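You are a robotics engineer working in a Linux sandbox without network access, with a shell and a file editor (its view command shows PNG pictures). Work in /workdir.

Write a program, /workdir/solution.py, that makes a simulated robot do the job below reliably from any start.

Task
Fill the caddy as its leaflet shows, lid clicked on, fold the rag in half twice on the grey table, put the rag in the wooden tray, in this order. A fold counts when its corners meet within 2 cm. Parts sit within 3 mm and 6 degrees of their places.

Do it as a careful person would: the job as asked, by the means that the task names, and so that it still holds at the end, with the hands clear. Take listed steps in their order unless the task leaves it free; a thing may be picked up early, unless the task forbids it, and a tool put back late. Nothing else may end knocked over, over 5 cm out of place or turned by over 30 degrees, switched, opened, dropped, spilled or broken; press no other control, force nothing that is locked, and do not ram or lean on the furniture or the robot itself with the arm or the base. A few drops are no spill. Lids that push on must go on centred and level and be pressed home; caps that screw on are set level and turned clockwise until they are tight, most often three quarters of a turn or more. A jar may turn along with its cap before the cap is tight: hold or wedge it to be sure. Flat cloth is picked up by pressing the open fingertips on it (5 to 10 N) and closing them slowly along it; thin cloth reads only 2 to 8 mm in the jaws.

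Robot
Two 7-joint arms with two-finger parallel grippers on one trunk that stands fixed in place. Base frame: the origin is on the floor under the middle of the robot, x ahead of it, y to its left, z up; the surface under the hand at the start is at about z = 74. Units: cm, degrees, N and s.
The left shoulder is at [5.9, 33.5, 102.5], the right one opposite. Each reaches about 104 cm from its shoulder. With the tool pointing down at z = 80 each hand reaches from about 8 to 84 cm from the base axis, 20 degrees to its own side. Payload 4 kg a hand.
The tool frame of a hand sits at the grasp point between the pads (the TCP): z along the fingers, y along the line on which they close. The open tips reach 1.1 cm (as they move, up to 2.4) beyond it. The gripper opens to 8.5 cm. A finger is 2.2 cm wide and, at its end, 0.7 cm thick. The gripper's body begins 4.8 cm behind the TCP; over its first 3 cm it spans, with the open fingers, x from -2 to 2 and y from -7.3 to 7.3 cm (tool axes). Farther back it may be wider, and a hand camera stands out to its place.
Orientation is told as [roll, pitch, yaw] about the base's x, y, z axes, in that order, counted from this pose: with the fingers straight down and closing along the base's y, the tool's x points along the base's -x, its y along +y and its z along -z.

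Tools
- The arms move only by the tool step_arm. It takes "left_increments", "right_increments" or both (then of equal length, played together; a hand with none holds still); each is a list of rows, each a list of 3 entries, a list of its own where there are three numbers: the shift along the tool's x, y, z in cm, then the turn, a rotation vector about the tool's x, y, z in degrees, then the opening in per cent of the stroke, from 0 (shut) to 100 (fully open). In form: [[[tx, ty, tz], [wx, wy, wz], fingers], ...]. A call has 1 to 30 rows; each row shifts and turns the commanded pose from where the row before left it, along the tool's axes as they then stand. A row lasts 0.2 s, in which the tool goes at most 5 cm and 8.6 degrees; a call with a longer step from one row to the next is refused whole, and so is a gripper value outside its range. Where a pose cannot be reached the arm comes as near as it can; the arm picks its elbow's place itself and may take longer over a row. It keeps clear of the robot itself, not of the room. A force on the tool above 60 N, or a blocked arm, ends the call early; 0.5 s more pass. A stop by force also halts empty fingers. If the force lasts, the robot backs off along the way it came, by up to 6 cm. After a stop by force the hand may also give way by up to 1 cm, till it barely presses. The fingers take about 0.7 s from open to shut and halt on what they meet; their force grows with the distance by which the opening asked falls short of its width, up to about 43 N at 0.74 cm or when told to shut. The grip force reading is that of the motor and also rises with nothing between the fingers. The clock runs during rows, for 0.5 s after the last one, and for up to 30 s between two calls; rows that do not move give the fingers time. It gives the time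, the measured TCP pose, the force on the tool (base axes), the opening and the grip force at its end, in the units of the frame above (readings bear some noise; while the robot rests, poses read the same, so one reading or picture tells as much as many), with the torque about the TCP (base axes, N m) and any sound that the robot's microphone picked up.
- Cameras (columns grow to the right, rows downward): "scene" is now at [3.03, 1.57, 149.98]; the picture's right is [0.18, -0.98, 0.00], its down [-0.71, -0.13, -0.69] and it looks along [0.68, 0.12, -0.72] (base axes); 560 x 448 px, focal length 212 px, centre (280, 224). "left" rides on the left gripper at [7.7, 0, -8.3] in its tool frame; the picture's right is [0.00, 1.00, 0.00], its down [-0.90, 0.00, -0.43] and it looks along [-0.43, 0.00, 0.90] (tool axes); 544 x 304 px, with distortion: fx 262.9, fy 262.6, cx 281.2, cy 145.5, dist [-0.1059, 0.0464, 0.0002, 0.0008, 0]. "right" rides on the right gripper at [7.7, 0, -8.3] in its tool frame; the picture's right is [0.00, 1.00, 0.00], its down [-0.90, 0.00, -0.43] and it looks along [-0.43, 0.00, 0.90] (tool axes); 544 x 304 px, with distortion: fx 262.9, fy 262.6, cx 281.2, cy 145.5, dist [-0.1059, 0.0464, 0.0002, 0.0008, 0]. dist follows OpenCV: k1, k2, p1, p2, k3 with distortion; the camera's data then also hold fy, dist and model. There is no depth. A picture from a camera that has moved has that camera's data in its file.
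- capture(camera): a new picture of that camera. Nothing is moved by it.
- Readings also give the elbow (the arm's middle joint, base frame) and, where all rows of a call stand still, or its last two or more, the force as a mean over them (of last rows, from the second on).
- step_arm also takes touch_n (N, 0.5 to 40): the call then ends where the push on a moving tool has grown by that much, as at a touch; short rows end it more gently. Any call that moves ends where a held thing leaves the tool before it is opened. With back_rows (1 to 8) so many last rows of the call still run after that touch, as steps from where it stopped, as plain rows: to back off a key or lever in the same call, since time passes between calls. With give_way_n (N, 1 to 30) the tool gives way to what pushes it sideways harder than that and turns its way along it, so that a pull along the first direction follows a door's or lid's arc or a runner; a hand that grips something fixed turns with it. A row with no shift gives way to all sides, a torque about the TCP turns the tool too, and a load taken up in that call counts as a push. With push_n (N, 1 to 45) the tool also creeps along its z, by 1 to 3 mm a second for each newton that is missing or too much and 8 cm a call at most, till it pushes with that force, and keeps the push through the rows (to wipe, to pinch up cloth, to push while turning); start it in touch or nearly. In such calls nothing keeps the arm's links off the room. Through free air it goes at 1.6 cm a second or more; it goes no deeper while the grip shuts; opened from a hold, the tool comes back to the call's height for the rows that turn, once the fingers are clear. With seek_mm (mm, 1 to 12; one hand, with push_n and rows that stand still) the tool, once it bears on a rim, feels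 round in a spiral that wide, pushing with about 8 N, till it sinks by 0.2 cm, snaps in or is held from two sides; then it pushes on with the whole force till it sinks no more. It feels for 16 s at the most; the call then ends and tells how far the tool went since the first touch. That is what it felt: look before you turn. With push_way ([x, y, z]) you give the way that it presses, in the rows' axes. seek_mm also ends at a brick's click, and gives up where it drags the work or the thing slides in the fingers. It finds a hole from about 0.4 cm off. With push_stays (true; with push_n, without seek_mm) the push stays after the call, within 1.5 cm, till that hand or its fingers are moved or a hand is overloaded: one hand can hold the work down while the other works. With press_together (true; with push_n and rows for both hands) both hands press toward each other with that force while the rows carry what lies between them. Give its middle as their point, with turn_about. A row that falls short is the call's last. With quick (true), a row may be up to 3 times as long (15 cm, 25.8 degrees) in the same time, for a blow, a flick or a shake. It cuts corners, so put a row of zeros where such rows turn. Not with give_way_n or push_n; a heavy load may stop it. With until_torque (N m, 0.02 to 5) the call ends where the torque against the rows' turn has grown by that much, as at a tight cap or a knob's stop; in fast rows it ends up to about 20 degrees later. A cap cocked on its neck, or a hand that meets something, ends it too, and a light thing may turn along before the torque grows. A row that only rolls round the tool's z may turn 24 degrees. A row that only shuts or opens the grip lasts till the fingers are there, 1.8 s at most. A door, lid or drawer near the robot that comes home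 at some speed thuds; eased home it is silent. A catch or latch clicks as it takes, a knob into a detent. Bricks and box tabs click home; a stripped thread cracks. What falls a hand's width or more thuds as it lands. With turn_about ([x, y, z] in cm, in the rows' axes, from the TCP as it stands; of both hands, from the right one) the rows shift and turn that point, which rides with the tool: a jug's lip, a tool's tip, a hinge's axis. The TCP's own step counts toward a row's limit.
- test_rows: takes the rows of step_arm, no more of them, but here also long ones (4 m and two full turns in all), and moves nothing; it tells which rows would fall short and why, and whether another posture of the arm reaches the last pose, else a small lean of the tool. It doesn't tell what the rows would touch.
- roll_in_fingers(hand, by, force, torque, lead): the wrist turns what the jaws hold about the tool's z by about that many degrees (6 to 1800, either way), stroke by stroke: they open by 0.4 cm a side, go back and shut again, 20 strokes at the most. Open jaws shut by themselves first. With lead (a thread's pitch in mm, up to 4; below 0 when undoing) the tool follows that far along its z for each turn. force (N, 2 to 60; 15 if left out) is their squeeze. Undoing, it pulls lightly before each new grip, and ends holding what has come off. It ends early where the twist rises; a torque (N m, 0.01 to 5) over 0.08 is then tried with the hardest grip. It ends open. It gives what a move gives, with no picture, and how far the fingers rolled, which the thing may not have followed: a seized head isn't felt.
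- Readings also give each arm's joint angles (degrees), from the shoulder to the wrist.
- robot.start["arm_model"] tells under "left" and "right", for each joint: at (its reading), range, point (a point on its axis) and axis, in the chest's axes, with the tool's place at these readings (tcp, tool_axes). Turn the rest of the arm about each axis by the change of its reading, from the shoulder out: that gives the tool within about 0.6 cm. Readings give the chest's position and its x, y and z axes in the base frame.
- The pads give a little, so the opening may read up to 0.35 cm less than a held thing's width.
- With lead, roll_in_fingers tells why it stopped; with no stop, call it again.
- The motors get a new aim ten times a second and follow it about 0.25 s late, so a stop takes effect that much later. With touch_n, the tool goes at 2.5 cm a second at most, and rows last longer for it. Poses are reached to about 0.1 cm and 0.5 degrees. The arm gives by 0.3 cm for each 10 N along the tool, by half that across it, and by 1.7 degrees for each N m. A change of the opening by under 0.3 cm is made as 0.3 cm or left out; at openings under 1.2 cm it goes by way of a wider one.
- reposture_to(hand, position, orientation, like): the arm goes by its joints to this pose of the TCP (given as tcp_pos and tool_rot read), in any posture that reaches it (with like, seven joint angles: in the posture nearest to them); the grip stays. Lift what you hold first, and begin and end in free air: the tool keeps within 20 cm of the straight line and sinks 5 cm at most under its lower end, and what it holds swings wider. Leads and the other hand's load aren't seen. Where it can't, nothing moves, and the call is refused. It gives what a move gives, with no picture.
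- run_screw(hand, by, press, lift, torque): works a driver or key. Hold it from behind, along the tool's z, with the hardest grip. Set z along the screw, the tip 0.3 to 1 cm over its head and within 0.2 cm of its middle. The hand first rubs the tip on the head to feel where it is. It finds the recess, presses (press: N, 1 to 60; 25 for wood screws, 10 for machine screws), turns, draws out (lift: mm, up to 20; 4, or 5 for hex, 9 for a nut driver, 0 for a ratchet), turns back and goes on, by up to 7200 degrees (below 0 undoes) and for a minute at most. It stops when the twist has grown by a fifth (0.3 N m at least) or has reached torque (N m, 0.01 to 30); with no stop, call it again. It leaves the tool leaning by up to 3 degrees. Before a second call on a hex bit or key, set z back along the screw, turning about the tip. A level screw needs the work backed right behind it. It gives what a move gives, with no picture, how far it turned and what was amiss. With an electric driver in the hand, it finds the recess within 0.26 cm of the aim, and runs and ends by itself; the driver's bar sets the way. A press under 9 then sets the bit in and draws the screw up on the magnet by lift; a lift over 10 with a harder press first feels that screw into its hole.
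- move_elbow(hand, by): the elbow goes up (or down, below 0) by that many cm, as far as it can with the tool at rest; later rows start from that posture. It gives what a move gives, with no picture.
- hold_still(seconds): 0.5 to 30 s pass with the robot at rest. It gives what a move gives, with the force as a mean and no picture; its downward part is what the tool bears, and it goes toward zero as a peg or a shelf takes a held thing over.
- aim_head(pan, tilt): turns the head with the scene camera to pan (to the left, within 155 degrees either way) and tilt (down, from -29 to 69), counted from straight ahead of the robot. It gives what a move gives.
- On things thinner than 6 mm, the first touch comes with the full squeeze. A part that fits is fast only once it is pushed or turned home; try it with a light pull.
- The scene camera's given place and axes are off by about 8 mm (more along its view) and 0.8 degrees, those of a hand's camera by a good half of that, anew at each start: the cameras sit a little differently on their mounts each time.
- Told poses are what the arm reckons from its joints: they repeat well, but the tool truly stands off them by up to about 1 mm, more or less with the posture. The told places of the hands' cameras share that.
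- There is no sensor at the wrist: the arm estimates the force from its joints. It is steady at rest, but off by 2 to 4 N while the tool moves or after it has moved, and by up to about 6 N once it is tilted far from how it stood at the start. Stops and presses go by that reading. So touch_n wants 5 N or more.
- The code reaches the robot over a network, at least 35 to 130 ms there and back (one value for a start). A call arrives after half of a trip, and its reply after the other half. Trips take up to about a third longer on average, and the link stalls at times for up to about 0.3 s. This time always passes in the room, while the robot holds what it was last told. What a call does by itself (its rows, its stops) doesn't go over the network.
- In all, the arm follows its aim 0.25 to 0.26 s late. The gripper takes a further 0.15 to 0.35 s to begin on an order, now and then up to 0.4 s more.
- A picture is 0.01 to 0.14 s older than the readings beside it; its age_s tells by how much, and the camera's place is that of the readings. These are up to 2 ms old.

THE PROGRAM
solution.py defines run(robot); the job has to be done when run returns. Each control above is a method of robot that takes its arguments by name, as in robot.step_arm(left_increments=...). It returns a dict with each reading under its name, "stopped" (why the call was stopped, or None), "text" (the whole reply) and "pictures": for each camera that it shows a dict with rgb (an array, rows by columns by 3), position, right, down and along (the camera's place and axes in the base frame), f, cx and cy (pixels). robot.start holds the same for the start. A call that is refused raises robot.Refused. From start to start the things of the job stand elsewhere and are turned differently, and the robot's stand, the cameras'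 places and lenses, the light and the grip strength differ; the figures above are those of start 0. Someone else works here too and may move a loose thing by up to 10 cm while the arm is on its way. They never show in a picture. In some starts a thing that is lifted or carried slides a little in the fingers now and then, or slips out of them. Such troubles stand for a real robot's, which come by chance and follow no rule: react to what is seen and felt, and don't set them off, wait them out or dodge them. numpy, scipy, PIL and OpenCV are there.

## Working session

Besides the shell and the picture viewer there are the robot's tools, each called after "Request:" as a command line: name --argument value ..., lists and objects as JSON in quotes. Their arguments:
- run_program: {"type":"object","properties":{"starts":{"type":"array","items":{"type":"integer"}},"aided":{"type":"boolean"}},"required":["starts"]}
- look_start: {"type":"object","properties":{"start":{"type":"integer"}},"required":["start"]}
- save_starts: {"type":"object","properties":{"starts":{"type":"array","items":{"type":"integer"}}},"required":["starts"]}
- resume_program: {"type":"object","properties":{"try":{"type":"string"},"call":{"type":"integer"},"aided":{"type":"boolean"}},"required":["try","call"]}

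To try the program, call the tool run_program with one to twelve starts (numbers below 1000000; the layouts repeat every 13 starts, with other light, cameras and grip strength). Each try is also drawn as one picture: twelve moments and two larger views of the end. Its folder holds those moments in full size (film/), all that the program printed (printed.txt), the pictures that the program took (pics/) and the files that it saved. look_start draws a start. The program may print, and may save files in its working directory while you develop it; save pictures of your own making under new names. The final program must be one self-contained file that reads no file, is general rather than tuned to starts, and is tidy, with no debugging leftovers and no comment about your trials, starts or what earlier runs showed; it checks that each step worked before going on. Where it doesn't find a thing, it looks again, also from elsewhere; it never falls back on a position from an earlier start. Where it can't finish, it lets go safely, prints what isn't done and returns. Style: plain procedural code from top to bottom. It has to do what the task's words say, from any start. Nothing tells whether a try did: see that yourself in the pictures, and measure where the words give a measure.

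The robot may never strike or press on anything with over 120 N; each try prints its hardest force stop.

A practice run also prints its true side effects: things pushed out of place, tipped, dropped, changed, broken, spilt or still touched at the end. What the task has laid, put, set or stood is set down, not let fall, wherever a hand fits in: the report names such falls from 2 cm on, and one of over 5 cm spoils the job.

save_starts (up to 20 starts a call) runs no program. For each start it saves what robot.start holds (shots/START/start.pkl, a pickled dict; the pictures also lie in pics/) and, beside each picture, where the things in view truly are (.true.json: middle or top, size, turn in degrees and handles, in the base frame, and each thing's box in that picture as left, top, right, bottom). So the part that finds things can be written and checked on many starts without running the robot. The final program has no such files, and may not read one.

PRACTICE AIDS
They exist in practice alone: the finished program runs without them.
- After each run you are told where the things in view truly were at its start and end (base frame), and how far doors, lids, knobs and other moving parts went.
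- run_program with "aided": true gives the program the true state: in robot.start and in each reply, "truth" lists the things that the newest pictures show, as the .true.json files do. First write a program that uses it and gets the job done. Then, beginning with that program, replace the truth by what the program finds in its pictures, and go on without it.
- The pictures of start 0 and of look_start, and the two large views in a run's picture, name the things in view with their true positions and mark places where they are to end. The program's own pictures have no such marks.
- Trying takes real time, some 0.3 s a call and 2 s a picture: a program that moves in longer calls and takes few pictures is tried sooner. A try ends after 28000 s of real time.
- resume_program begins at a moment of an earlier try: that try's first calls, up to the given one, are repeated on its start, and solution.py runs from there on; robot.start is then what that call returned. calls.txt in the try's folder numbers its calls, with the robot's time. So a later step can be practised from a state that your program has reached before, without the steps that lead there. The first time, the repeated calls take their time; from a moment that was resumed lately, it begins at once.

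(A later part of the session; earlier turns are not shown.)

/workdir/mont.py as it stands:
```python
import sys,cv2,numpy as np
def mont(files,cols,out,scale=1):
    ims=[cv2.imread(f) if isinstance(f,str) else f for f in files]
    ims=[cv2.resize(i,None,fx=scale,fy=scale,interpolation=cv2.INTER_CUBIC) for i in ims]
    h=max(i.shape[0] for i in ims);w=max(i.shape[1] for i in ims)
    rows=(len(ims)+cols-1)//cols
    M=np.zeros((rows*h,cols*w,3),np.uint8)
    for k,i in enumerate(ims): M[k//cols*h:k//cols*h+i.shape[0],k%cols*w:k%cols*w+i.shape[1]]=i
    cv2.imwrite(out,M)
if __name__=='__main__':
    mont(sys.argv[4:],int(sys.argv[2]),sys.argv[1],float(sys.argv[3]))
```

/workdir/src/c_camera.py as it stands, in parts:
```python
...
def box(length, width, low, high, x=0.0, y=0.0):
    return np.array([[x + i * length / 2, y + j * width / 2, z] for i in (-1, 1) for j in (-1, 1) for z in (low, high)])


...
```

```bash
cd /workdir && wc -l src/*.py && cat src/f_rag.py
```

```text
   54 src/a_head.py
  143 src/b_motion.py
  197 src/c_camera.py
  199 src/d_find.py
  400 src/e_caddy.py
  408 src/f_rag.py
   53 src/y_debug.py
   50 src/z_run.py
 1504 total
# ---------------------------------------------------------------- finding the rag, the table's edge and the tray

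PARKED = {'left': np.array([22.0, 27, 102]), 'right': np.array([40.0, -42, 108])}
IN_PLACE = np.zeros(6)


def rag_rim(view, centre, half, height=0.1):
    """The rim of the largest broad, blue patch within that square, taken to lie at that height over the table."""
    rgb, grid = from_above(view, centre, half, height)
    blue, blueness = is_colour(rgb, 'blue'), (rgb[..., 2] - rgb[..., 0]) / (rgb[..., 2] + rgb[..., 0] + 20)
    mask = (blue & (blueness > 0.45 * np.percentile(np.r_[blueness[blue], 0], 70))).astype(np.uint8)
    mask &= cv2.dilate(cv2.erode(mask, np.ones((11, 11))), np.ones((21, 21)))
    if mask.sum() * CELL ** 2 < 20:
        raise Trouble('the rag cannot be seen')
    contours = cv2.findContours(mask, cv2.RETR_EXTERNAL, cv2.CHAIN_APPROX_NONE)[0]
    columns, rows = max(contours, key=cv2.contourArea)[:, 0].T
    return grid[rows, columns]


def farthest(rim, way):
    """The point of a rim that lies farthest that way, on the table."""
    return flat(rim[np.argsort(rim @ way)[-3:]].mean(0))


def rectangle(rim):
    """The yaw of the least rectangle round a rim, its sides (ahead and across) and the share of it that is filled."""
    points = rim[:, :2].astype(np.float32)
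    yaw = (cv2.minAreaRect(points)[2] + 45) % 90 - 45
    sides = np.ptp(rim @ about(Z, yaw), axis=0)[:2]
    return yaw, sides, cv2.contourArea(points) / max(sides.prod(), 1)


def corners_of(rim):
    """The corners of a rim: near left, near right, far right, far left."""
    turn = about(Z, rectangle(rim)[0])
    return np.array([farthest(rim, turn @ [x, y, 0]) for x, y in ((-1, 1), (-1, -1), (1, -1), (1, 1))])


def table_edge(view, corners):
    """The x of the table's front edge: where it first gets darker, from the rag toward the robot."""
    rgb, grid = from_above(view, (corners[0] + corners[1]) / 2, 14, 0)
    light = np.where(is_colour(rgb, 'blue'), np.nan, rgb[..., 2])
    rise, xs = np.median(np.nan_to_num(light[:, 2:] - light[:, :-2]), 0), grid[0, 1:-1, 0]
    peak = np.flatnonzero((rise >= 0.5 * rise.max()) & (rise >= np.roll(rise, 1)))[-1]
    near = np.abs(xs - xs[peak]) < 0.5
    return np.average(xs[near], weights=np.abs(rise[near]) + 1e-6)


def find_rag_roughly():
    """Notes the middle of the spread rag, turning the head till it shows whole."""
    for pan, tilt in ((0, 50), (25, 50), (-25, 50), (0, 35), (0, 65)):
        try:
            rim = rag_rim(capture('scene'), [55, 5], 45)
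            if rectangle(rim)[2] > 0.7 and rectangle(rim)[1].min() > 22:
                state['middle'] = corners_of(rim).mean(0)
                return
        except Trouble as trouble:
            print('Looking again:', trouble)
        state['reply'] = state['robot'].aim_head(pan=pan, tilt=tilt)
    raise Trouble('the rag cannot be found')


def look_with_left(target, yaw):
    position, axes = within_reach('left', flat(target), pointing(yaw, 10), CAMERA + 48 * about(Y, -15.5) @ Z)
    move({'left': [(position, axes, STROKE)]})
    return capture('left')


def find_tray(view):
    """Looks for the tray on the left of the rag: in that picture, then with the left hand from several sides."""
    centre = state['middle'] + 35 * Y
    for yaw in (None, 180, 140, 220):
        views = [view if yaw is None else look_with_left(centre, yaw)]
        pose = search(views, 'tray', centre, 18)
        if pose is not None and settle(views, 'tray', pose)[1] > 0.7:
            state['pose']['tray'] = pose
            return
    raise Trouble('the tray cannot be found')


def find_spread_rag():
    """The spread rag's corners and its shape; also notes the table's edge and the tray.

    It is seen from two opposite sides, so that what is left of the right camera's mounting error cancels.
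    Its rim then gives the scene camera's mounting error.
    """
    jaws(['right'], [STROKE] * 3)
    for off_centre in (8, 6, 10):
        views = [look(state['middle'] - off_centre * about(Z, yaw) @ X, yaw, 55) for yaw in (90, 270)]
        rims = [rag_rim(view, state['middle'], 35) for view in views]
        first, second = [corners_of(rim) for rim in rims]
        corners = (first + second) / 2
        state['middle'] = corners.mean(0)
        note('= two', (first - second)[:, :2].ravel(), [table_edge(view, corners) for view in views])  #dbg
        if rectangle(rims[0])[2] > 0.8 and np.abs(first - second).max() < 1.6:
            break
    else:
        raise Trouble('the rag does not lie spread out')
    state['edge'] = np.mean([table_edge(view, corners) for view in views])
    unwind('right', PARKED['right'])
    view, shape = capture('scene'), {'rim': rims[0] + (corners - first).mean(0), 'contrast': (-1, 0, 1)}
    for reach in (12, 6, 3, 2):
        pairs, fix = match(view, shape, IN_PLACE, reach)[0], state['fix']['scene']
        state['fix']['scene'] = fix + solve(lambda s: misses(pairs, IN_PLACE, fix + s), np.full(6, 0.8), reach / 2)
    note_rag('spread', corners, match(view, shape, IN_PLACE, 2)[1])  #dbg
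    find_tray(views[0])
    return corners, shape


def find_corner(near, turn):
    """Where the outermost edges meet at the folded rag's near right corner; turn's x points to its first fold."""
    rim = rag_rim(capture('scene'), near, 8, 0.3)
    across, back, _ = ((rim - farthest(rim, turn @ [-1, 1, 0])) @ turn).T
    end, side = (np.abs(across - 3.25) < 1.75) & (-back < across), (np.abs(back + 3.25) < 1.25) & (-back > across)
    if not (end.any() and side.any()):
        raise Trouble('the corner of the rag cannot be seen')
    return turn @ [(rim[side] @ turn[:, 0]).mean(), (rim[end] @ turn[:, 1]).mean(), TABLE]


# ---------------------------------------------------------------- holding the rag

OVERHANG = 2.9      # how far corners are laid out over the table's edge
SCOOP_AT = 1.8      # how far off that edge the right hand takes them
SCOOP_IN = 1.6      # and how far in from their side
LOOSE = 2.4         # the opening that lets cloth go


def at_tips(hand, point, axes, opening=0):
    """A goal for move, given by the place of the shut fingertips."""
    return (*within_reach(hand, point, axes), opening)


def tips(hand):
    position, axes = tool(hand)
    return position + axes @ SHUT_TIPS


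def sideways(lean):
    """Axes for the right hand, leaned so that its fingers point left and close one over the other."""
    return about(X, lean) @ pointing(180)


def on_pad(point, axes, opening, asked=None):
    """A goal for move that has the lower finger's tip at that point while the jaws stand at that opening."""
    upward = axes[:, 1] * np.sign(axes[2, 1])
    return point - tip_length(opening) * axes[:, 2] + upward * opening / 2, axes, opening if asked is None else asked


def has_cloth(hand):
    return 0.1 < width(hand) < 1.5


def hover_on_cloth(points, axes, opening, height):
    """Brings open fingertips to that height over points of the rag."""
    paths = {}
    for hand in points:
        low = points[hand] - axes[hand][:, 2] * tip_length(opening) + 1.1 * np.linalg.norm(axes[hand][:2, 2]) * Z
        paths[hand] = [(low + above * Z, axes[hand], opening) for above in (12, height)]
    move(paths)


def pinch(hand, path, **options):
    """Plays a path that shuts the jaws on cloth, then shuts them fully; tells whether they hold some."""
    try:
        move({hand: path}, **options)
    except Released as stop:
        print('While pinching:', stop)
    jaws([hand], [0] * 3)
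    return has_cloth(hand)


def scoop(corner, turn):
    """Takes corners that hang over the table's edge, with one finger under them; gives the hand's lean."""
    for _ in range(3):
        point, lean = np.array([state['edge'] - SCOOP_AT, corner[1] + SCOOP_IN, TABLE]), 45
        while stretch('right', point - 0.5 * Y - sideways(lean) @ SHUT_TIPS, sideways(lean)) < 24.6 and lean > 30:
            lean -= 1
        way_in = [((-0.5, -5, 12), 20), ((-0.5, -4.5, 5), 28), ((-0.3, -4.5, 2), lean - 13), ((-0.2, -4, -3), lean - 9),
                  ((0, -0.5, -3), lean), ((0, -0.5, -1), lean), ((0, 0, 0), lean)]
        openings = [8, 7, 6, 5, 4, 3, 2.3, 1.6, 1, 0.5, 0, 0]
        goals = [(point + [10, -10, 22], pointing(180), openings[0])]
        goals += [on_pad(point + offset, sideways(angle), openings[0]) for offset, angle in way_in]
        move({'right': goals[:3]})
        move({'right': goals[3:5]}, step=1.5)
        move({'right': goals[5:]}, step=1)
        if pinch('right', [on_pad(point, sideways(lean), *pair) for pair in zip(openings, openings[1:])]):
            return lean
        move({'right': [on_pad(point, sideways(lean), *pair) for pair in zip(openings[:0:-1], openings[-2::-1])]})
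        move({'right': goals[::-1]}, step=1.5)
        corner = find_corner(corner, turn)
        note('= SEEK scoop again', corner)  #dbg
    raise Trouble('the jaws miss the corners of the rag')


def carry_rag(stance, stations, step):
    """Leads both hands through the goals that stance gives for each station, and checks that they still hold."""
    goals = [stance(*station) for station in stations]
    move({hand: [goal[hand] for goal in goals] for hand in HANDS}, step)
    if not all(has_cloth(hand) for hand in HANDS):
        raise Trouble('the rag has slipped out')


def let_go(back, rises):
    """Opens both hands and draws the right hand's lower finger out from under the cloth."""
    point, axes, (left, left_axes) = tips('right'), tool('right')[1], tool('left')
    openings = [0, 0.8, 1.6, LOOSE, LOOSE, LOOSE]
    move({'right': [on_pad(point, axes, now, asked) for now, asked in zip(openings, openings[1:])],
          'left': [(left, left_axes, LOOSE)] * 5})
    move({'right': [on_pad(point + back * out + rise * Z, axes, LOOSE) for out, rise in zip((2.5, 4.5), rises)],
          'left': [(left + rise * Z, left_axes, LOOSE) for rise in (2, 5)]}, step=0.8)


# ---------------------------------------------------------------- folding the rag

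FIRST_YAW, SECOND_YAW = 75, 88      # the way from the rag's free sides to its first fold, as each fold is laid
FIRST_TURN, SECOND_TURN = about(Z, FIRST_YAW), about(Z, SECOND_YAW)
ACROSS, AHEAD = SECOND_TURN @ X, SECOND_TURN @ -Y
NEARER = 0.3                        # how much nearer than its middle the rag is pinched, for its halves to hang even


def pinch_sides():
    """Pinches the middles of the spread rag's left and right sides; gives its corners and the two holds."""
    for _ in range(4):
        corners, shape = find_spread_rag()
        ahead = unit(corners[2:].sum(0) - corners[:2].sum(0))
        left, right = (corners[0] + corners[3]) / 2, (corners[1] + corners[2]) / 2
        askew = 0.18 * (left - right) @ ahead
        points = {'left': left - 2.3 * np.cross(Z, ahead) - (NEARER + askew) * ahead,
                  'right': right + 3 * np.cross(Z, ahead) - (NEARER - askew) * ahead}
        yaws = {'left': bearing(ahead) + 90, 'right': bearing(ahead) + 270}
        for hand, y in zip(HANDS, (20, -22)):
            unwind(hand, np.array([45.0, y, 100]), yaws[hand])
        axes = {hand: pointing(yaws[hand]) for hand in HANDS}
        hover_on_cloth(points, axes, 4.5, 1)
        still_there = match(capture('scene'), shape, IN_PLACE, 2)[1]
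        note('= still there', still_there)  #dbg
        if still_there > 0.35:
            jaws(HANDS, [4.5] * 4, push_n=7)
            jaws(HANDS, np.r_[np.linspace(4.5, 0, 12), 0, 0], push_n=7)
            if all(has_cloth(hand) for hand in HANDS):
                return corners, points, axes
            jaws(HANDS, np.linspace(0.5, 4.5, 12), push_n=3)
        move({hand: [(tool(hand)[0] + 15 * Z, axes[hand], 4.5)] for hand in HANDS})
        unwind('left', PARKED['left'])
    raise Trouble('the rag cannot be pinched')


def fold_once():
    """Lifts the rag by its middle line, so that it hangs doubled, and draws it flat over the table's edge.

    It ends pointing away from the robot, with its left corners over the edge and the left hand still on the fold.
    """
    corners, points, axes = pinch_sides()
    ahead = unit(corners[2:].sum(0) - corners[:2].sum(0))
    depth, breadth = np.linalg.norm(corners[3] - corners[0]), np.linalg.norm(corners[1] - corners[0])
    middle, yaw, edge = corners.mean(0) - NEARER * ahead, bearing(ahead), state['edge']
    corner = np.array([edge - OVERHANG, min(5, middle[1] + 8), TABLE])
    x, y, _ = end = corner + FIRST_TURN @ [depth / 2 - 1.5, -breadth / 2, 0]

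    def stance(x, y, height, heading, lean):
        swing = about(Z, heading - yaw)
        leans = {'left': about(np.cross(Z, ahead), lean), 'right': np.eye(3)}
        return {hand: at_tips(hand, [x, y, TABLE + height] + swing @ (points[hand] - middle),
                              swing @ leans[hand] @ axes[hand]) for hand in HANDS}

    carry_rag(stance, [(middle[0] - 4, middle[1], 9, yaw, 0), (edge - 1, y - 9, depth / 2 + 1, 0, 0)], 3)
    carry_rag(stance, [(edge - 1, y - 9, 11, 0, 0), (edge + 7, y - 9, 9, 0.3 * FIRST_YAW, 0),
                       (edge + 13, y - 7.5, 7.5, 0.7 * FIRST_YAW, 4.5),
                       (*(end - 4 * FIRST_TURN @ X)[:2], 4.5, FIRST_YAW, 10.5), (x, y, 1.2, FIRST_YAW, 15)], 2)
    jaws(['right'], [LOOSE] * 3)
    shift('right', 3 * Z, step=1)
    shift('right', np.array([-6, -8, 12]))
    seen = find_corner(corner, FIRST_TURN)
    note_fold('once', FIRST_TURN, seen, corner)  #dbg
    if np.linalg.norm(seen - corner) > 3:
        raise Trouble('the first fold has come out askew')
    state['corner'], state['quarter'] = seen, np.array([breadth, depth]) / 2


def check_folded(near):
    """Checks that the rag about there is a quarter of its size, with the head or else the left hand; gives its corners."""
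    for yaw in (None, 180, 150):
        try:
            rim = rag_rim(capture('scene') if yaw is None else look_with_left(near, yaw), near, 18, 0.6)
        except Trouble as trouble:
            print('Looking again:', trouble)
            continue
        _, sides, filled = rectangle(rim)
        note_fold('FOLD', SECOND_TURN, corners_of(rim)[1], near - [9, 7.5, 0], rectangle(rim))  #dbg
        if np.abs(sides - state['quarter'] - 0.3).max() < 2.5 and filled > 0.8:
            return corners_of(rim)
    raise Trouble('the folds have come out uneven')


def fold_again():
    """Lifts the doubled rag by its near end, draws its tail onto the table and lays the held end on the tail's end."""
    lean = scoop(state['corner'], FIRST_TURN)
    origin = np.array([state['edge'], min(state['corner'][1] - 1, state['pose']['tray'][1] - 32), TABLE])
    apart = about(Z, SECOND_YAW - FIRST_YAW) @ (flat(tips('left')) - flat(tips('right'))) - 0.4 * ACROSS
    out = max(-10, BENCH + 0.5 - state['edge'])

    def stance(forward, aside, height, lean, left_lean, left_rise, pitch=0, yaw=SECOND_YAW):
        point = origin + forward * AHEAD + aside * ACROSS + height * Z
        left_axes = about(Z, yaw) @ about(X, -left_lean) @ about(Y, 12) @ pointing(90)
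        return {'right': at_tips('right', point, about(Y, pitch) @ sideways(lean)),
                'left': at_tips('left', point + about(Z, yaw - SECOND_YAW) @ apart + left_rise * Z, left_axes)}

    forward, aside = (tips('right') - origin) @ AHEAD, (tips('right') - origin) @ ACROSS
    carry_rag(stance, [(forward, aside, 3, lean, 0, 0, 0, FIRST_YAW), (forward + 1, aside, 14, 40, 5, 0.4, 5, FIRST_YAW),
                       (-2, 0, 30, 30, 10, 0.4, 15), (out, 0, 36, 30, 10, 0.4, 20)], 3)
    wait(1)
    peek('top', SECOND_TURN, origin)  #dbg
    carry_rag(stance, [(out, 0, 22, 30, 10, 0.4, 20)], 2.5)
    peek('low', SECOND_TURN, origin)  #dbg
    carry_rag(stance, [(1, 0, 18, 30, 5, 0.4, 12), (11, 0, 15, 30, 0, 0.4, 4), (23.5, 0, 15, 30, 0, 0.4)], 2.5)
    note('= X elbow', state['reply']['right_elbow'], state['reply']['left_elbow'])  #dbg
    if state['reply']['right_elbow'][1] > -18:
        state['reply'] = state['robot'].move_elbow(hand='right', by=20)
    tail = find_corner(origin + 5 * AHEAD, SECOND_TURN)
    note_fold('tail', SECOND_TURN, tail, origin)  #dbg
    forward, aside = (tail - origin) @ AHEAD - 0.2, 0.85 * (tail - origin) @ ACROSS + SCOOP_IN + 1.05
    carry_rag(stance, [(forward + 14.5, 0.2 * aside, 14.2, 33, 0, 0), (forward + 10, 0.5 * aside, 11.8, 37, 2, 0),
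                       (forward + 6, 0.8 * aside, 7.8, 40, 4, 0.3), (forward + 3.2, aside, 3.5, lean, 5, 0.8)], 1.5)
    carry_rag(stance, [(forward + 1.7, aside, 1.9, lean, 5, 1.2), (forward + 0.8, aside, 1.6, lean, 5, 1.2),
                       (forward + 0.8, aside, 1.2, lean, 5, 0.8)], 0.7)
    let_go(-Y, (0.3, 3))
    move({'right': [at_tips('right', tips('right') + [8, -8, 14], pointing(180), LOOSE)],
          'left': [(tool('left')[0] + [8, 0, 14], pointing(90 + SECOND_YAW), LOOSE)]})
    unwind('right', PARKED['right'])
    state['folded'] = check_folded(tail + np.r_[state['quarter'] / 2, 0])


# ---------------------------------------------------------------- putting the rag in the tray

def slide_to_edge():
    """Presses on the folded rag and slides it till its corners hang over the table's edge; gives their place."""
    corner, axes = state['folded'][1], pointing(90 + SECOND_YAW)
    y = min(state['corner'][1] - 0.5, state['pose']['tray'][1] - 29)
    goal = np.array([state['edge'] - OVERHANG - 0.2, y, TABLE])
    for _ in range(3):
        point = np.r_[max(corner[0] + 5, state['edge'] + 2.5), corner[1] + 6.5, TABLE]
        move({'left': [(point + height * Z, axes, 7.7) for height in (10, 2.8)]})
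        jaws(['left'], [7.7] * 8, push_n=5)
        try:
            shift('left', goal - corner, step=0.6, push_n=5)
        except Released as stop:
            print('While sliding:', stop)
        shift('left', 14 * Z)
        corner = find_corner(goal, SECOND_TURN) + 0.2 * AHEAD + 0.5 * ACROSS
        note_fold('slid', SECOND_TURN, corner, goal)  #dbg
        if np.all(np.abs(corner - goal)[:2] < [1.1, 2]):
            return np.r_[goal[0], corner[1:]]
    raise Trouble("the rag does not slide to the table's edge")


def pinch_fold(point, axes):
    """Gathers the folded rag's far fold into the left jaws, against a finger that stays where it is."""
    for _ in range(3):
        hover_on_cloth({'left': point}, {'left': axes}, 5, 1.5)
        jaws(['left'], [5] * 8, push_n=6)
        path = [(tool('left')[0] - AHEAD * (5 - opening) / 2, axes, opening - 0.4)
                for opening in np.r_[np.linspace(5, 0.6, 12), 0.6, 0.6]]
        if pinch('left', path, push_n=6):
            return
        point = point - AHEAD
    raise Trouble('the jaws miss the fold of the rag')


def check_in_tray():
    for yaw in (180, 150, 210):
        view = look_with_left(state['pose']['tray'], yaw)
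        measure(view, 'tray')
        tray = state['pose']['tray']
        rim = (rag_rim(view, tray, 22, 1.2) - tray[:3]) @ about(Z, tray[5])
        note_fold('TRAY', SECOND_TURN, tray[:3], tray[:3], rectangle(rim), rim.min(0)[:2], rim.max(0)[:2])  #dbg
        inside = np.all(np.abs(rim[:, :2]) < SHAPES['tray']['pieces'][0].max(0)[:2])
        if inside and np.abs(np.sort(rectangle(rim)[1]) - np.sort(state['quarter'])).max() < 3.5:
            return
    raise Trouble('the rag does not lie folded in the tray')


def put_in_tray():
    """Carries the folded rag by its corners and by its far fold, and draws it down into the tray."""
    corner, length = slide_to_edge(), np.linalg.norm(state['folded'][2] - state['folded'][1])
    point, axes = corner + (length - 1) * AHEAD + 2.6 * ACROSS, about(AHEAD, -8) @ pointing(180 + SECOND_YAW)
    move({'left': [(point + 10 * ACROSS + 20 * Z, pointing(180 + SECOND_YAW), 5)]})
    lean = scoop(corner + 0.3 * Y, SECOND_TURN)
    pinch_fold(point, axes)
    start = flat(tips('right'))
    apart = flat(tips('left')) - start - 0.8 * AHEAD

    def stance(point, height, lean, left_lean):
        return {'right': at_tips('right', point + height * Z, sideways(lean)),
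                'left': at_tips('left', point + height * Z + apart, about(X, left_lean) @ axes)}

    carry_rag(stance, [(start, 3, lean, 0), (start + [2, 5, 0], 10, 45, 5), (start + [6, 9, 0], 19, 40, 10)], 2.5)
    measure(capture('scene'), 'tray', 0.3)
    note_fold('lifted', SECOND_TURN, corner, corner)  #dbg
    goal = flat(state['pose']['tray']) - 7.4 * AHEAD - 3.9 * ACROSS
    carry_rag(stance, [(goal + 13.4 * ACROSS, 19, 55, 20), (goal + 13.4 * ACROSS, 14, 60, 20),
                       (goal + 10 * ACROSS, 10, 55, 20), (goal + 4 * ACROSS, 5, 45, 15), (goal, 1.7, 35, 10)], 2)
    let_go(-0.7 * unit(tool('right')[1][:, 2] * [1, 1, 0]), (1.5, 5))
    move({'right': [at_tips('right', tips('right') + [0, -17, 13], sideways(20), LOOSE)],
          'left': [(tool('left')[0] + 14 * Z, tool('left')[1], LOOSE)]})
    unwind('right', PARKED['right'])
    check_in_tray()
```

```bash
cd /workdir && cat src/y_debug.py src/z_run.py src/a_head.py src/b_motion.py; cat lc.sh; cat x3.py; ls runs* tries* 2>/dev/null | head; ls
```

```text
import builtins, pickle, os
np.set_printoptions(precision=2, suppress=True, linewidth=200)
NAMES={'caddy':'paste caddy','jar':'paste jar','lid':'jar lid','damper':'sponge damper','brush':'round brush','tray':'wooden tray'}
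DBG={'n':0,'T':{}}
def note(*a):
    with open('log.txt','a') as f: builtins.print(*a,file=f)
def note_call(rows,options):
    r=state['reply'];ex=[l[:140] for l in r['text'].split('\n') if l and not l.startswith(('clock','left_','right_','chest','head pan','left joints','right joints','stops so'))]
    s=f"  t={r['clock']} {options or ''}"
    for h in rows: s+=f" | {h[0]} {r[h+'_tcp_pos']} {r[h+'_tool_rot']} F{r[h+'_wrist_force']} w{r[h+'_width']} J{np.round(r[h+'_joint angles']).astype(int).tolist()}"
    bad=(r['stopped'] and ('touch_n' not in options or 'left the' in r['stopped'])) or 'out of reach' in r['text']
    note(('!!' if bad else '')+s.replace(', ',' '),r['stopped'] or '',ex or '')
def note_picture(camera,r):
    import sys
    r={**state['reply'],**r};DBG['n']+=1;f=sys._getframe(2);tag=f.f_code.co_name
    if tag=='look': tag=f.f_back.f_code.co_name
    DBG['now']={t['name']:t for t in r.get('truth',[])};DBG['T'].update(DBG['now'])
    pickle.dump((r['pictures'][camera],{**{k:v for k,v in r.items() if k!='pictures'},'fix':dict(state['fix']),'pose':{k:v.copy() for k,v in state['pose'].items()}}),open(f"snap_{DBG['n']:02d}_{tag}.pkl",'wb'))
    note(f"  picture {DBG['n']} {tag}")
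def note_fit(name,pose,share,tag,guess=None):
    t=DBG['now'].get(NAMES[name]);e=''
    if t and 'centre' in t:
        tp=np.array([*t['centre'][:2],t['centre'][2]-t['size'][2]/2,0,0,t['yaw']+90*(name=='tray')]);d=pose-tp;R=pointing(attitude('right',*tool('right'))[3])*[1,1,-1]
        e=f"err {R.T@d[:3]} {wrap(d[5]):.1f}"+(f" TILT {t['tilt']}" if t['tilt']>2 and name!='brush' else '')
        if guess is not None: e+=f" slip {R.T@(tp-guess)[:3]}"
    note(f"= fit {DBG['n']} {name} {tag or ''} {share:.2f} {e}")
def note_end():
    T=DBG['T']
    if 'paste caddy' not in T: return
    c=T['paste caddy'];o='= END'
    for n in PARTS:
        t=T.get(NAMES[n])
        if t: o+=f" {n} {about(Z,-c['yaw'])@(np.array(t['centre'])-c['centre']+[0,0,1.4-t['size'][2]/2])-PARTS[n]['place']}"+(f" {wrap(t['yaw']-c['yaw'])}" if n in KEYED else '')
    note(o)


def note_tipped(name,found,score):
    t=DBG['now'].get(NAMES[name])
    if found is None or t is None: return note('= tipped',name,found,t)
    note(f"= tipped {DBG['n']} {name} {score:.2f} err {found[0]-t['centre']} tilt {np.degrees(np.arccos(found[1][2])):.0f} at {bearing(found[1]):.0f} true {t['tilt']} {t['yaw']} {t.get('foot_top_z')}")
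def note_rag(tag,c,*more):
    t=DBG['T'].get('rag');tb=DBG['T'].get('grey table')
    if tb and 'top' not in tb: tb={'top':tb['centre']}
    note('= '+tag,*more,*([] if t is None else ['err',str((c-t['own_corners'])[:,:2].ravel().round(1)),'edge %.2f'%(state['edge']-tb['top'][0]+30)]))
def note_fold(tag,turn,seen,plan,*more):
    t=DBG['now'].get('rag');B=np.array([turn@-Y,turn@X]);f=lambda v:str((B@v).round(1));o=f'= {tag} w {width("left")} {width("right")}'+(f' seen {f(seen-plan)}' if tag not in('TRAY','lifted') else '')
    if t:
        c=np.array(t['own_corners']);g=max(np.linalg.norm(c[i]-c[j]) for i in range(4) for j in range(4))
        m={'once':c[[0,3]],'tail':c[[1,2]]}.get(tag,c).mean(0)
        o+=f' true {f(m-plan)} 03 {f(c[0]-c[3])} 12 {f(c[1]-c[2])}'
        if tag not in('once','tail'): o+=f' top {f((c[0]+c[3]-c[1]-c[2])/2)} MAX {g:.1f} h {t["top_z"]}'
    note(o,*[np.hstack(m).round(2) for m in more])
def peek(tag,turn,origin): pass
# ---------------------------------------------------------------- the job

def park():
    for hand in HANDS:
        unwind(hand, PARKED[hand])


def draw_clear(hands):
    """Lifts these hands off the table with their jaws open, and parks them."""
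    for hand in hands:
        above = np.r_[tips(hand)[:2], max(tips(hand)[2], TABLE + 16)]
        move({hand: [at_tips(hand, above, tool(hand)[1], max(state['opening'][hand], LOOSE))]}, step=2)
        unwind(hand, PARKED[hand])


def let_go_safely():
    """Sets down on the table whatever the hands hold, and draws them clear."""
    holders = [hand for hand in HANDS if has_cloth(hand) and state['opening'][hand] == 0]
    if is_holding():
        lower_and_open()
    elif holders:
        draw_clear(set(HANDS) - set(holders))
        by = state['middle'] - np.mean([flat(tips(hand)) for hand in holders], 0)
        way = [12 * Z, by + 12 * Z, by + 3 * Z]
        move({hand: [at_tips(hand, flat(tips(hand)) + offset, tool(hand)[1]) for offset in way] for hand in holders}, step=2)
        jaws(holders, [LOOSE] * 4)
    draw_clear(HANDS)


def run(robot):
    state.update(robot=robot, reply=robot.start, opening={hand: STROKE for hand in HANDS}, tint={}, pose={},
                 fix={camera: np.zeros(6) for camera in HANDS + ('scene',)}, seated=[], taken=None, snapped=False)
    note('== start', os.getcwd().split('start')[-1])  #dbg
    to_do = ['filling the caddy', 'the first fold', 'the second fold', 'putting the rag in the tray']
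    try:
        park()
        find_rag_roughly()
        for step in (fill_caddy, fold_once, fold_again, put_in_tray):
            step()
            if len(to_do) == 4: note_end()  #dbg
            print('Done:', to_do.pop(0))
        park()
    except (Trouble, robot.Refused) as trouble:
        note('!! GAVE UP', trouble)  #dbg
        capture('scene')  #dbg
        print(f'Stopped: {trouble}. Not done:', ', '.join(to_do or ['parking the hands']))
        try:
            let_go_safely()
        except (Trouble, robot.Refused) as further:
            print('The hands could not be drawn clear:', further)
"""Fill the paste caddy, fold the rag in half twice and lay it in the wooden tray.

The right hand's camera measures the things by fitting their outlines to its pictures.
Lengths are in cm and angles in degrees, in the robot's base frame.
"""
import re

import cv2
import numpy as np
from scipy.optimize import least_squares
from scipy.spatial.transform import Rotation

X, Y, Z = np.eye(3)
HANDS = ('left', 'right')
TABLE = 74.0
BENCH = 16.0                            # the x of the front of the robot's own stand
SHOULDER = {'left': np.array([5.9, 33.5, 102.5]), 'right': np.array([5.9, -33.5, 102.5])}
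WRIST = 30.9                            # from the TCP back to the wrist's centre
STROKE = 8.52                           # the jaws' widest opening
SHUT_TIPS = np.array([0, 0, 2.42])      # the shut fingertips, in tool axes
CAMERA = np.array([7.7, 0, -8.3])       # a hand's camera, in tool axes

state = {}


class Trouble(Exception):
    """A step cannot be finished."""


class Released(Trouble):
    """A move ended because something seemed to leave the jaws."""


def about(axis, angle):
    return Rotation.from_rotvec(np.asarray(axis, float) * np.radians(angle)).as_matrix()


def unit(v):
    return v / np.linalg.norm(v)


def flat(p):
    """The point on the table under p."""
    return np.array([p[0], p[1], TABLE])


def bearing(v):
    return np.degrees(np.arctan2(v[1], v[0]))


def wrap(angle):
    return (angle + 180) % 360 - 180


# ---------------------------------------------------------------- moving the arms

def pointing(yaw, pitch=0.0):
    """Tool axes with the fingers down; a pitch above 0 points them toward the camera's side."""
    return about(Z, yaw) @ about(Y, pitch) @ np.diag([-1.0, 1, -1])


def tool(hand):
    """The TCP's place and axes."""
    turn = Rotation.from_euler('xyz', state['reply'][hand + '_tool_rot'], degrees=True)
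    return np.array(state['reply'][hand + '_tcp_pos'], float), turn.as_matrix() @ pointing(0)


def width(hand):
    return state['reply'][hand + '_width']


def tip_length(opening):
    """How far the fingertips reach beyond the TCP at that opening."""
    return np.interp(opening, [0, 1.73, 3.44, 5.12, 6.84, STROKE], [2.42, 2.44, 2.33, 2.08, 1.68, 1.09])


def easy_yaw(hand, position):
    """The yaw that leaves the wrist's last joint in the middle of its range."""
    return 180 + bearing(position - SHOULDER[hand])


def attitude(hand, position, axes):
    """The tool's lean, as a rotation vector, and its yaw, counted within the wrist's range."""
    lean = np.degrees(np.cross(-Z, axes[:, 2]) / np.sinc(np.arccos(np.clip(-axes[2, 2], -1, 1)) / np.pi))
    yaw, middle = bearing(about(lean, -1) @ axes[:, 1]) - 90, easy_yaw(hand, position)
    return np.r_[lean, middle + wrap(yaw - middle)]


def stretch(hand, position, axes):
    """The distance from the shoulder to the wrist's centre."""
    return np.linalg.norm(position - WRIST * axes[:, 2] - SHOULDER[hand])


def within_reach(hand, point, axes, offset=SHUT_TIPS):
    """The tool pose that has a point at this offset, leaned about that point as far as the arm needs."""
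    for _ in range(120):
        length = stretch(hand, point - axes @ offset, axes)
        if 25.5 <= length <= 69:
            break
        to_point = axes @ (offset + WRIST * Z)
        axes = about(unit(np.cross(to_point, point - SHOULDER[hand])), 0.5 if length > 69 else -0.5) @ axes
    return point - axes @ offset, axes


def percent(opening):
    return float(np.clip(opening / STROKE * 100, 0, 100))


def play(rows, **options):
    """Plays each hand's rows; tells whether a touch, where one was asked for, ended them."""
    for first in range(0, len(next(iter(rows.values()))), 30):
        batch = {hand + '_increments': rows[hand][first:first + 30] for hand in rows}
        reply = state['reply'] = state['robot'].step_arm(**batch, **options)
        state['snapped'] = state['snapped'] or 'heard: snap' in reply['text']
        note_call(rows, options)  #dbg
        if reply['stopped'] and 'left the tool' in reply['stopped']:
            state['row'] = first + int((re.findall(r'row (\d+)', reply['stopped']) or [30])[0])
            raise Released(reply['stopped'])
        if reply['stopped'] and {'touch_n', 'seek_mm'} & set(options):
            return True
        if reply['stopped'] or 'out of reach' in reply['text']:
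            raise Trouble(reply['stopped'] or 'a pose is out of reach')
    return False


def move(paths, step=4.5, **options):
    """Leads each hand through its list of (position, axes, opening), the hands in step.

    A plain move that ends early though nothing was lost goes on from where it stopped.
    """
    rows, ends = {hand: [] for hand in paths}, [0]
    now = {hand: tool(hand) for hand in paths}
    for goals in zip(*paths.values()):
        legs = [[np.r_[p[0], attitude(hand, *p[:2])] for p in (now[hand], goal)] for hand, goal in zip(paths, goals)]
        count = 1 + int(max(max(np.linalg.norm((b - a)[:3]) / step,
                                (np.linalg.norm((b - a)[3:6]) + abs(b[6] - a[6])) / 8.4) for a, b in legs))
        ends.append(ends[-1] + count)
        for hand, goal, leg in zip(paths, goals, legs):
            state['opening'][hand] = goal[2]
            for between in np.linspace(*leg, count + 1)[1:]:
                position, axes = now[hand]
                now[hand] = between[:3], about(between[3:6], 1) @ pointing(between[6])
                row = axes.T @ (now[hand][0] - position), Rotation.from_matrix(axes.T @ now[hand][1]).as_rotvec(degrees=True)
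                rows[hand].append(np.round(row, 4).tolist() + [percent(goal[2])])
    try:
        return play(rows, **options)
    except Released:
        if options or state['taken'] or min(width(hand) for hand in paths) < 0.1:
            raise
        passed = np.searchsorted(ends[1:-1], state['row'])
        return move({hand: path[passed:] for hand, path in paths.items()}, step)


def shift(hand, by, step=4.5, **options):
    """Moves a hand in a straight line, with its axes and its opening kept."""
    position, axes = tool(hand)
    return move({hand: [(position + by, axes, state['opening'][hand])]}, step, **options)


def jaws(hands, openings, **options):
    """Takes the jaws through these openings, one a row, with the hands at rest."""
    state['opening'].update({hand: openings[-1] for hand in hands})
    try:
        play({hand: [[[0, 0, 0], [0, 0, 0], percent(opening)] for opening in openings] for hand in hands}, **options)
    except Released:
        if state['taken']:
            raise
        jaws(hands, openings[min(state['row'], len(openings) - 1):], **options)


def unwind(hand, position, yaw=180):
    """Takes an arm by its joints to a plain posture: elbow up, fingers down."""
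    side = 1 if hand == 'left' else -1
    swing, twist = -side * bearing(position - SHOULDER[hand]), side * (easy_yaw(hand, position) - yaw)
    try:
        state['reply'] = state['robot'].reposture_to(
            hand=hand, position=[float(p) for p in position], orientation=[0, 0, float(wrap(yaw))],
            like=[float(swing), 15, 0, 100, 0, 65, float(np.clip(twist, -170, 170))])
    except state['robot'].Refused:
        note('!! refused', hand, position)  #dbg
        move({hand: [(position, pointing(yaw), state['opening'][hand])]})
    if state['reply']['stopped']:
        raise Trouble(state['reply']['stopped'])


def wait(seconds):
    state['reply'] = state['robot'].hold_still(seconds=seconds)


def travel(position, axes, opening=None):
    """Takes the right hand to a pose by a way that passes over the low things."""
    opening = state['opening']['right'] if opening is None else opening
    here, axes_here = tool('right')
    rise = [(here + Z * (TABLE + 12 - here[2]), axes_here, state['opening']['right'])] if here[2] < TABLE + 12 else []
    move({'right': rise + [(position, axes, opening)]})


#!/bin/bash
for d in $(ls -d runs/$1_start* | sort -t t -k3 -n); do grep -hE '^(== |= (two|spread|still|PRINT|END|SEEK|once|tail|FOLD|slid|lifted|TRAY|fit [0-9]* tray|tipped|stand|X)|!!)' $d/log.txt | sed 's/np.float64//g; s/  */ /g; s/\[ /[/g' | cut -c1-${2:-220}; done
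def peek(tag,turn,origin):
    r=state['robot'].capture(camera='right');t={t['name']:t for t in r.get('truth',[])}.get('rag')
    if t and tag=='low':
        B=np.array([turn@-Y,turn@X,Z]);c=(np.array(t['own_corners'])-origin)@B.T;note('= X',tag,c[1].round(1),c[2].round(1))
def install(name): pass
def note_end(): pass
runs:
002_start1
003_start1
004_start1
004_start3
004_start9
005_start1
005_start3
005_start9
006_start1
build.py
cad1.py
cl2.py
cl3.py
cl4.py
cl5.py
cl6.py
cl7.py
cl8.py
cl9.py
cloth.py
col.py
ed.py
fix029.pkl
g10.py
g11.py
g12.py
g13.py
g14.py
g15.py
g16.py
g17.py
g18.py
g19.py
g2.py
g20.py
g21.py
g22.py
g23.py
g24.py
g25.py
g26.py
g3.py
g4.py
g5.py
g6.py
g7.py
g8.py
g9.py
geo.py
grid.py
kin.py
lc.sh
lg.sh
lib0.py
lib1.py
lib2.py
main.py
mock.py
mock2.py
mont.py
pics
pm.py
rel.py
runs
shots
sm.py
solution.py
src
start0
t1.py
t2.py
t3.py
v
vis0.py
x1.py
x2.py
x3.py
x4.py
x5.py
```

```bash
cd /workdir && ls runs/041_start84 runs/041_start84/film runs/041_start84/pics; cut -c1-330 runs/041_start84/log.txt | sed -n 1,200p | grep -n -A28 '= once'; cat sm.py
```

```text
runs/041_start84:
calls.txt
film
film.png
log.txt
pics
printed.txt
snap_01_find_rag_roughly.pkl
snap_02_lookout_pictures.pkl
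snap_03_lookout_pictures.pkl
snap_04_calibrate.pkl
snap_05_calibrate.pkl
snap_06_calibrate.pkl
snap_07_find_spread_rag.pkl
snap_08_find_spread_rag.pkl
snap_09_find_spread_rag.pkl
snap_10_pinch_sides.pkl
snap_11_find_corner.pkl
snap_12_find_corner.pkl
snap_13_check_folded.pkl
snap_14_find_corner.pkl
snap_15_put_in_tray.pkl
snap_16_look_with_left.pkl
solution.py

runs/041_start84/film:
00_0s.png
01_19s.png
02_35s.png
03_58s.png
04_70s.png
05_91s.png
06_105s.png
07_125s.png
08_142s.png
09_154s.png
10_183s.png
11_208s.png

runs/041_start84/pics:
000_left.json
000_left.png
000_right.json
000_right.png
000_scene.json
000_scene.png
006_scene.json
006_scene.png
009_right.json
009_right.png
013_right.json
013_right.png
017_right.json
017_right.png
021_right.json
021_right.png
024_right.json
024_right.png
029_right.json
029_right.png
033_right.json
033_right.png
037_scene.json
037_scene.png
044_scene.json
044_scene.png
056_scene.json
056_scene.png
067_right.json
067_right.png
069_right.json
069_right.png
073_scene.json
073_scene.png
083_scene.json
083_scene.png
090_scene.json
090_scene.png
105_scene.json
105_scene.png
114_left.json
114_left.png
40:= once w 0.23 2.39 seen [0.1 0.4] true [0.5 0.3] 03 [-0.6 -0.4] 12 [-0.9 -0.4]
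41-  t=104.9  | r [23.14 2.74 82.02] [-27.9 0.2 179.9] F[1.0 2.1 0.2] w8.06 J[21 35 -41 137 -35 -10 -16]  
42-  t=106.8  | r [23.41 3.26 73.98] [-27.7 -0.2 -179.8] F[2.7 0.4 2.0] w8.06 J[22 54 -41 137 -27 -26 -16]  
43-  t=109.2  | r [23.64 6.77 77.49] [-37.1 -0.1 179.9] F[-0.5 1.1 -2.1] w8.06 J[16 56 -48 138 -20 -31 -19]  
44-  t=112.0  | r [23.7 3.09 75.98] [-37.5 0.3 -179.8] F[1.1 6.0 3.2] w0.46 J[11 60 -47 143 -14 -37 -18]  
45-  t=113.2  | r [23.69 3.09 75.96] [-37.5 0.3 -179.8] F[0.9 5.9 3.2] w0.42 J[11 60 -47 143 -14 -37 -18]  
46-  t=116.7  | l [18.11 10.91 112.74] [11.8 9.9 178.1] F[-1.1 0.3 -0.9] w0.23 J[34 -21 -18 108 -7 76 -47] | r [17.18 -0.74 111.94] [-29.6 -20.1 179.7] F[2.6 1.9 -0.5] w0.23 J[-38 -12 -62 108 -46 86 -22]  
47-  t=120.2  | l [18.23 11.07 98.74] [11.7 10.3 178.0] F[0.3 0.0 -1.5] w0.23 J[34 -16 -22 132 -6 48 -49] | r [17.16 -0.71 97.93] [-29.8 -20.0 179.7] F[1.1 2.4 1.9] w0.23 J[-21 15 -71 127 -30 41 -32]  
48-= X low [-4.9  1.3 -9.2] [ -6.7   2.8 -10.4]
49-  t=124.1  | l [51.08 9.95 91.69] [12.1 -0.1 178.1] F[0.7 2.3 -0.8] w0.23 J[17 31 -4 91 -12 55 -12] | r [48.95 -1.79 91.09] [-30.0 0.1 -179.9] F[0.3 2.4 -0.8] w0.23 J[-7 39 -43 98 -3 37 -23]  
50-= X elbow [31.81, -36.9, 135.53] [26.91, 27.09, 138.51]
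51-  picture 12 find_corner
52-= tail w 0.23 0.23 seen [ 4.7 -0.4] true [4.8 0.3] 03 [-1.4 -0. ] 12 [ 1.4 -1.5]
53-  t=129.0  | l [35.08 12.75 80.62] [12.2 4.7 178.0] F[0.3 -0.5 -0.6] w0.23 J[18 27 -12 132 -18 12 -8] | r [33.14 0.77 79.54] [-37.3 -0.2 180.0] F[2.2 1.6 1.4] w0.23 J[-4 51 -47 131 -8 -9 -16]  
54-  t=131.2  | l [32.78 12.84 78.38] [11.7 5.2 177.9] F[0.0 0.1 -1.4] w0.23 J[19 30 -14 137 -19 4 -9] | r [30.84 0.87 77.1] [-36.8 -0.3 -180.0] F[0.2 1.5 1.9] w0.23 J[-1 55 -46 135 -8 -17 -16]  
55-  t=133.3  | r [30.82 1.85 77.84] [-36.8 0.1 180.0] F[1.2 0.8 -1.9] w2.36 J[1 54 -46 134 -10 -16 -17] | l [32.78 12.85 78.39] [11.7 5.2 177.9] F[-0.2 0.5 -1.4] w2.43 J[19 30 -14 137 -19 4 -9]  
56-  t=135.7  | r [30.93 -2.65 80.79] [-36.9 -0.4 179.9] F[-0.2 2.6 0.1] w2.36 J[-10 48 -50 137 -7 -10 -16] | l [32.74 12.85 83.39] [11.7 5.2 177.9] F[-0.1 1.2 -1.8] w2.43 J[22 21 -9 134 -17 16 -11]  
57-  t=138.3  | r [38.88 -9.17 95.23] [-0.1 -0.1 -180.0] F[0.4 2.0 -1.3] w2.36 J[19 21 -22 101 9 60 -44] | l [40.79 12.88 97.29] [0.2 0.0 178.0] F[0.9 0.7 -0.3] w2.43 J[32 17 2 101 -1 62 -27]  
58-  picture 13 check_folded
59-= FOLD w 2.43 2.36 seen [-0.3  0.9] true [0.  0.7] 03 [-1.1 -0.2] 12 [ 1.4 -1.5] top [-0.3 -0.2] MAX 2.0 h 76.8 [-4.21 18.81 15.1   0.93]
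60-  t=145.7  | l [34.83 7.03 76.91] [0.0 0.1 178.1] F[0.0 0.2 -0.5] w7.71 J[43 37 2 118 -2 26 -38]  
61-  t=147.8 {'push_n': 5} | l [34.86 7.0 75.8] [0.0 0.1 178.1] F[1.0 1.2 5.7] w7.79 J[43 38 2 118 -2 24 -38]  
62-  t=151.0 {'push_n': 5} | l [27.46 8.69 75.79] [0.0 0.2 178.1] F[2.0 1.2 5.5] w7.75 J[50 35 2 130 -4 15 -42]  
63-  t=153.2  | l [27.44 8.77 89.62] [0.0 0.1 178.1] F[0.3 0.4 -0.7] w7.71 J[52 14 5 122 -2 44 -45]  
64-  picture 14 find_corner
65-= slid w 7.71 2.36 seen [ 0.1 -0.5] true [ 0.5 -0.2] 03 [-1.1 -0.2] 12 [ 1.3 -1.5] top [-0.3 -0.2] MAX 2.0 h 76.5
66-  t=157.8  | l [39.65 13.74 93.97] [-0.2 0.0 -92.0] F[0.9 0.5 -1.4] w5.02 J[50 18 26 107 -10 57 -107]  
67-  t=161.7  | r [23.23 2.15 82.04] [-28.0 -0.1 179.8] F[0.9 1.4 0.2] w7.94 J[24 32 -34 138 0 -8 -51]  
68-  t=163.7  | r [23.43 2.64 73.93] [-27.0 0.3 180.0] F[1.3 1.4 1.7] w7.94 J[34 47 -23 138 3 -23 -50]  
import sys,glob,pickle,cv2
from mont import mont
ims=[]
for a in sys.argv[4:]:
    r,s,idx=a.split(':')
    for i in idx.split(','):
        f=glob.glob(f'runs/{r}_start{s}/snap_{int(i):02d}_*.pkl')[0]
        im=pickle.load(open(f,'rb'))[0]['rgb'][...,::-1].copy();cv2.putText(im,f.split('snap_')[1][:-4],(5,16),0,.5,(0,0,255),1);ims.append(im)
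mont(ims,int(sys.argv[2]),'v/'+sys.argv[1]+'.png',float(sys.argv[3]))
```

```bash
cd /workdir && rm -f v/a.png; cat > g27.py <<'E'
import sys,cv2,numpy as np
from mont import mont
ims=[]
for f in sys.argv[3:]:
    f,*box=f.split(':')
    im=cv2.imread('runs/'+f)
    if box:
        x0,y0,x1,y1=map(int,box[0].split(','));im=im[y0:y1,x0:x1];im=cv2.resize(im,(560,int(560*(y1-y0)/(x1-x0))),interpolation=cv2.INTER_CUBIC)
    ims.append(im)
mont(ims,int(sys.argv[1]),'v/a.png',float(sys.argv[2]))
E
python3 g27.py 3 1 041_start84/pics/056_scene.png:190,200,400,368 041_start84/pics/067_right.png 041_start84/pics/069_right.png 041_start84/pics/073_scene.png:190,200,400,368 041_start84/pics/083_scene.png:190,200,400,368 041_start84/pics/114_left.png
```

```text
(no output)
```

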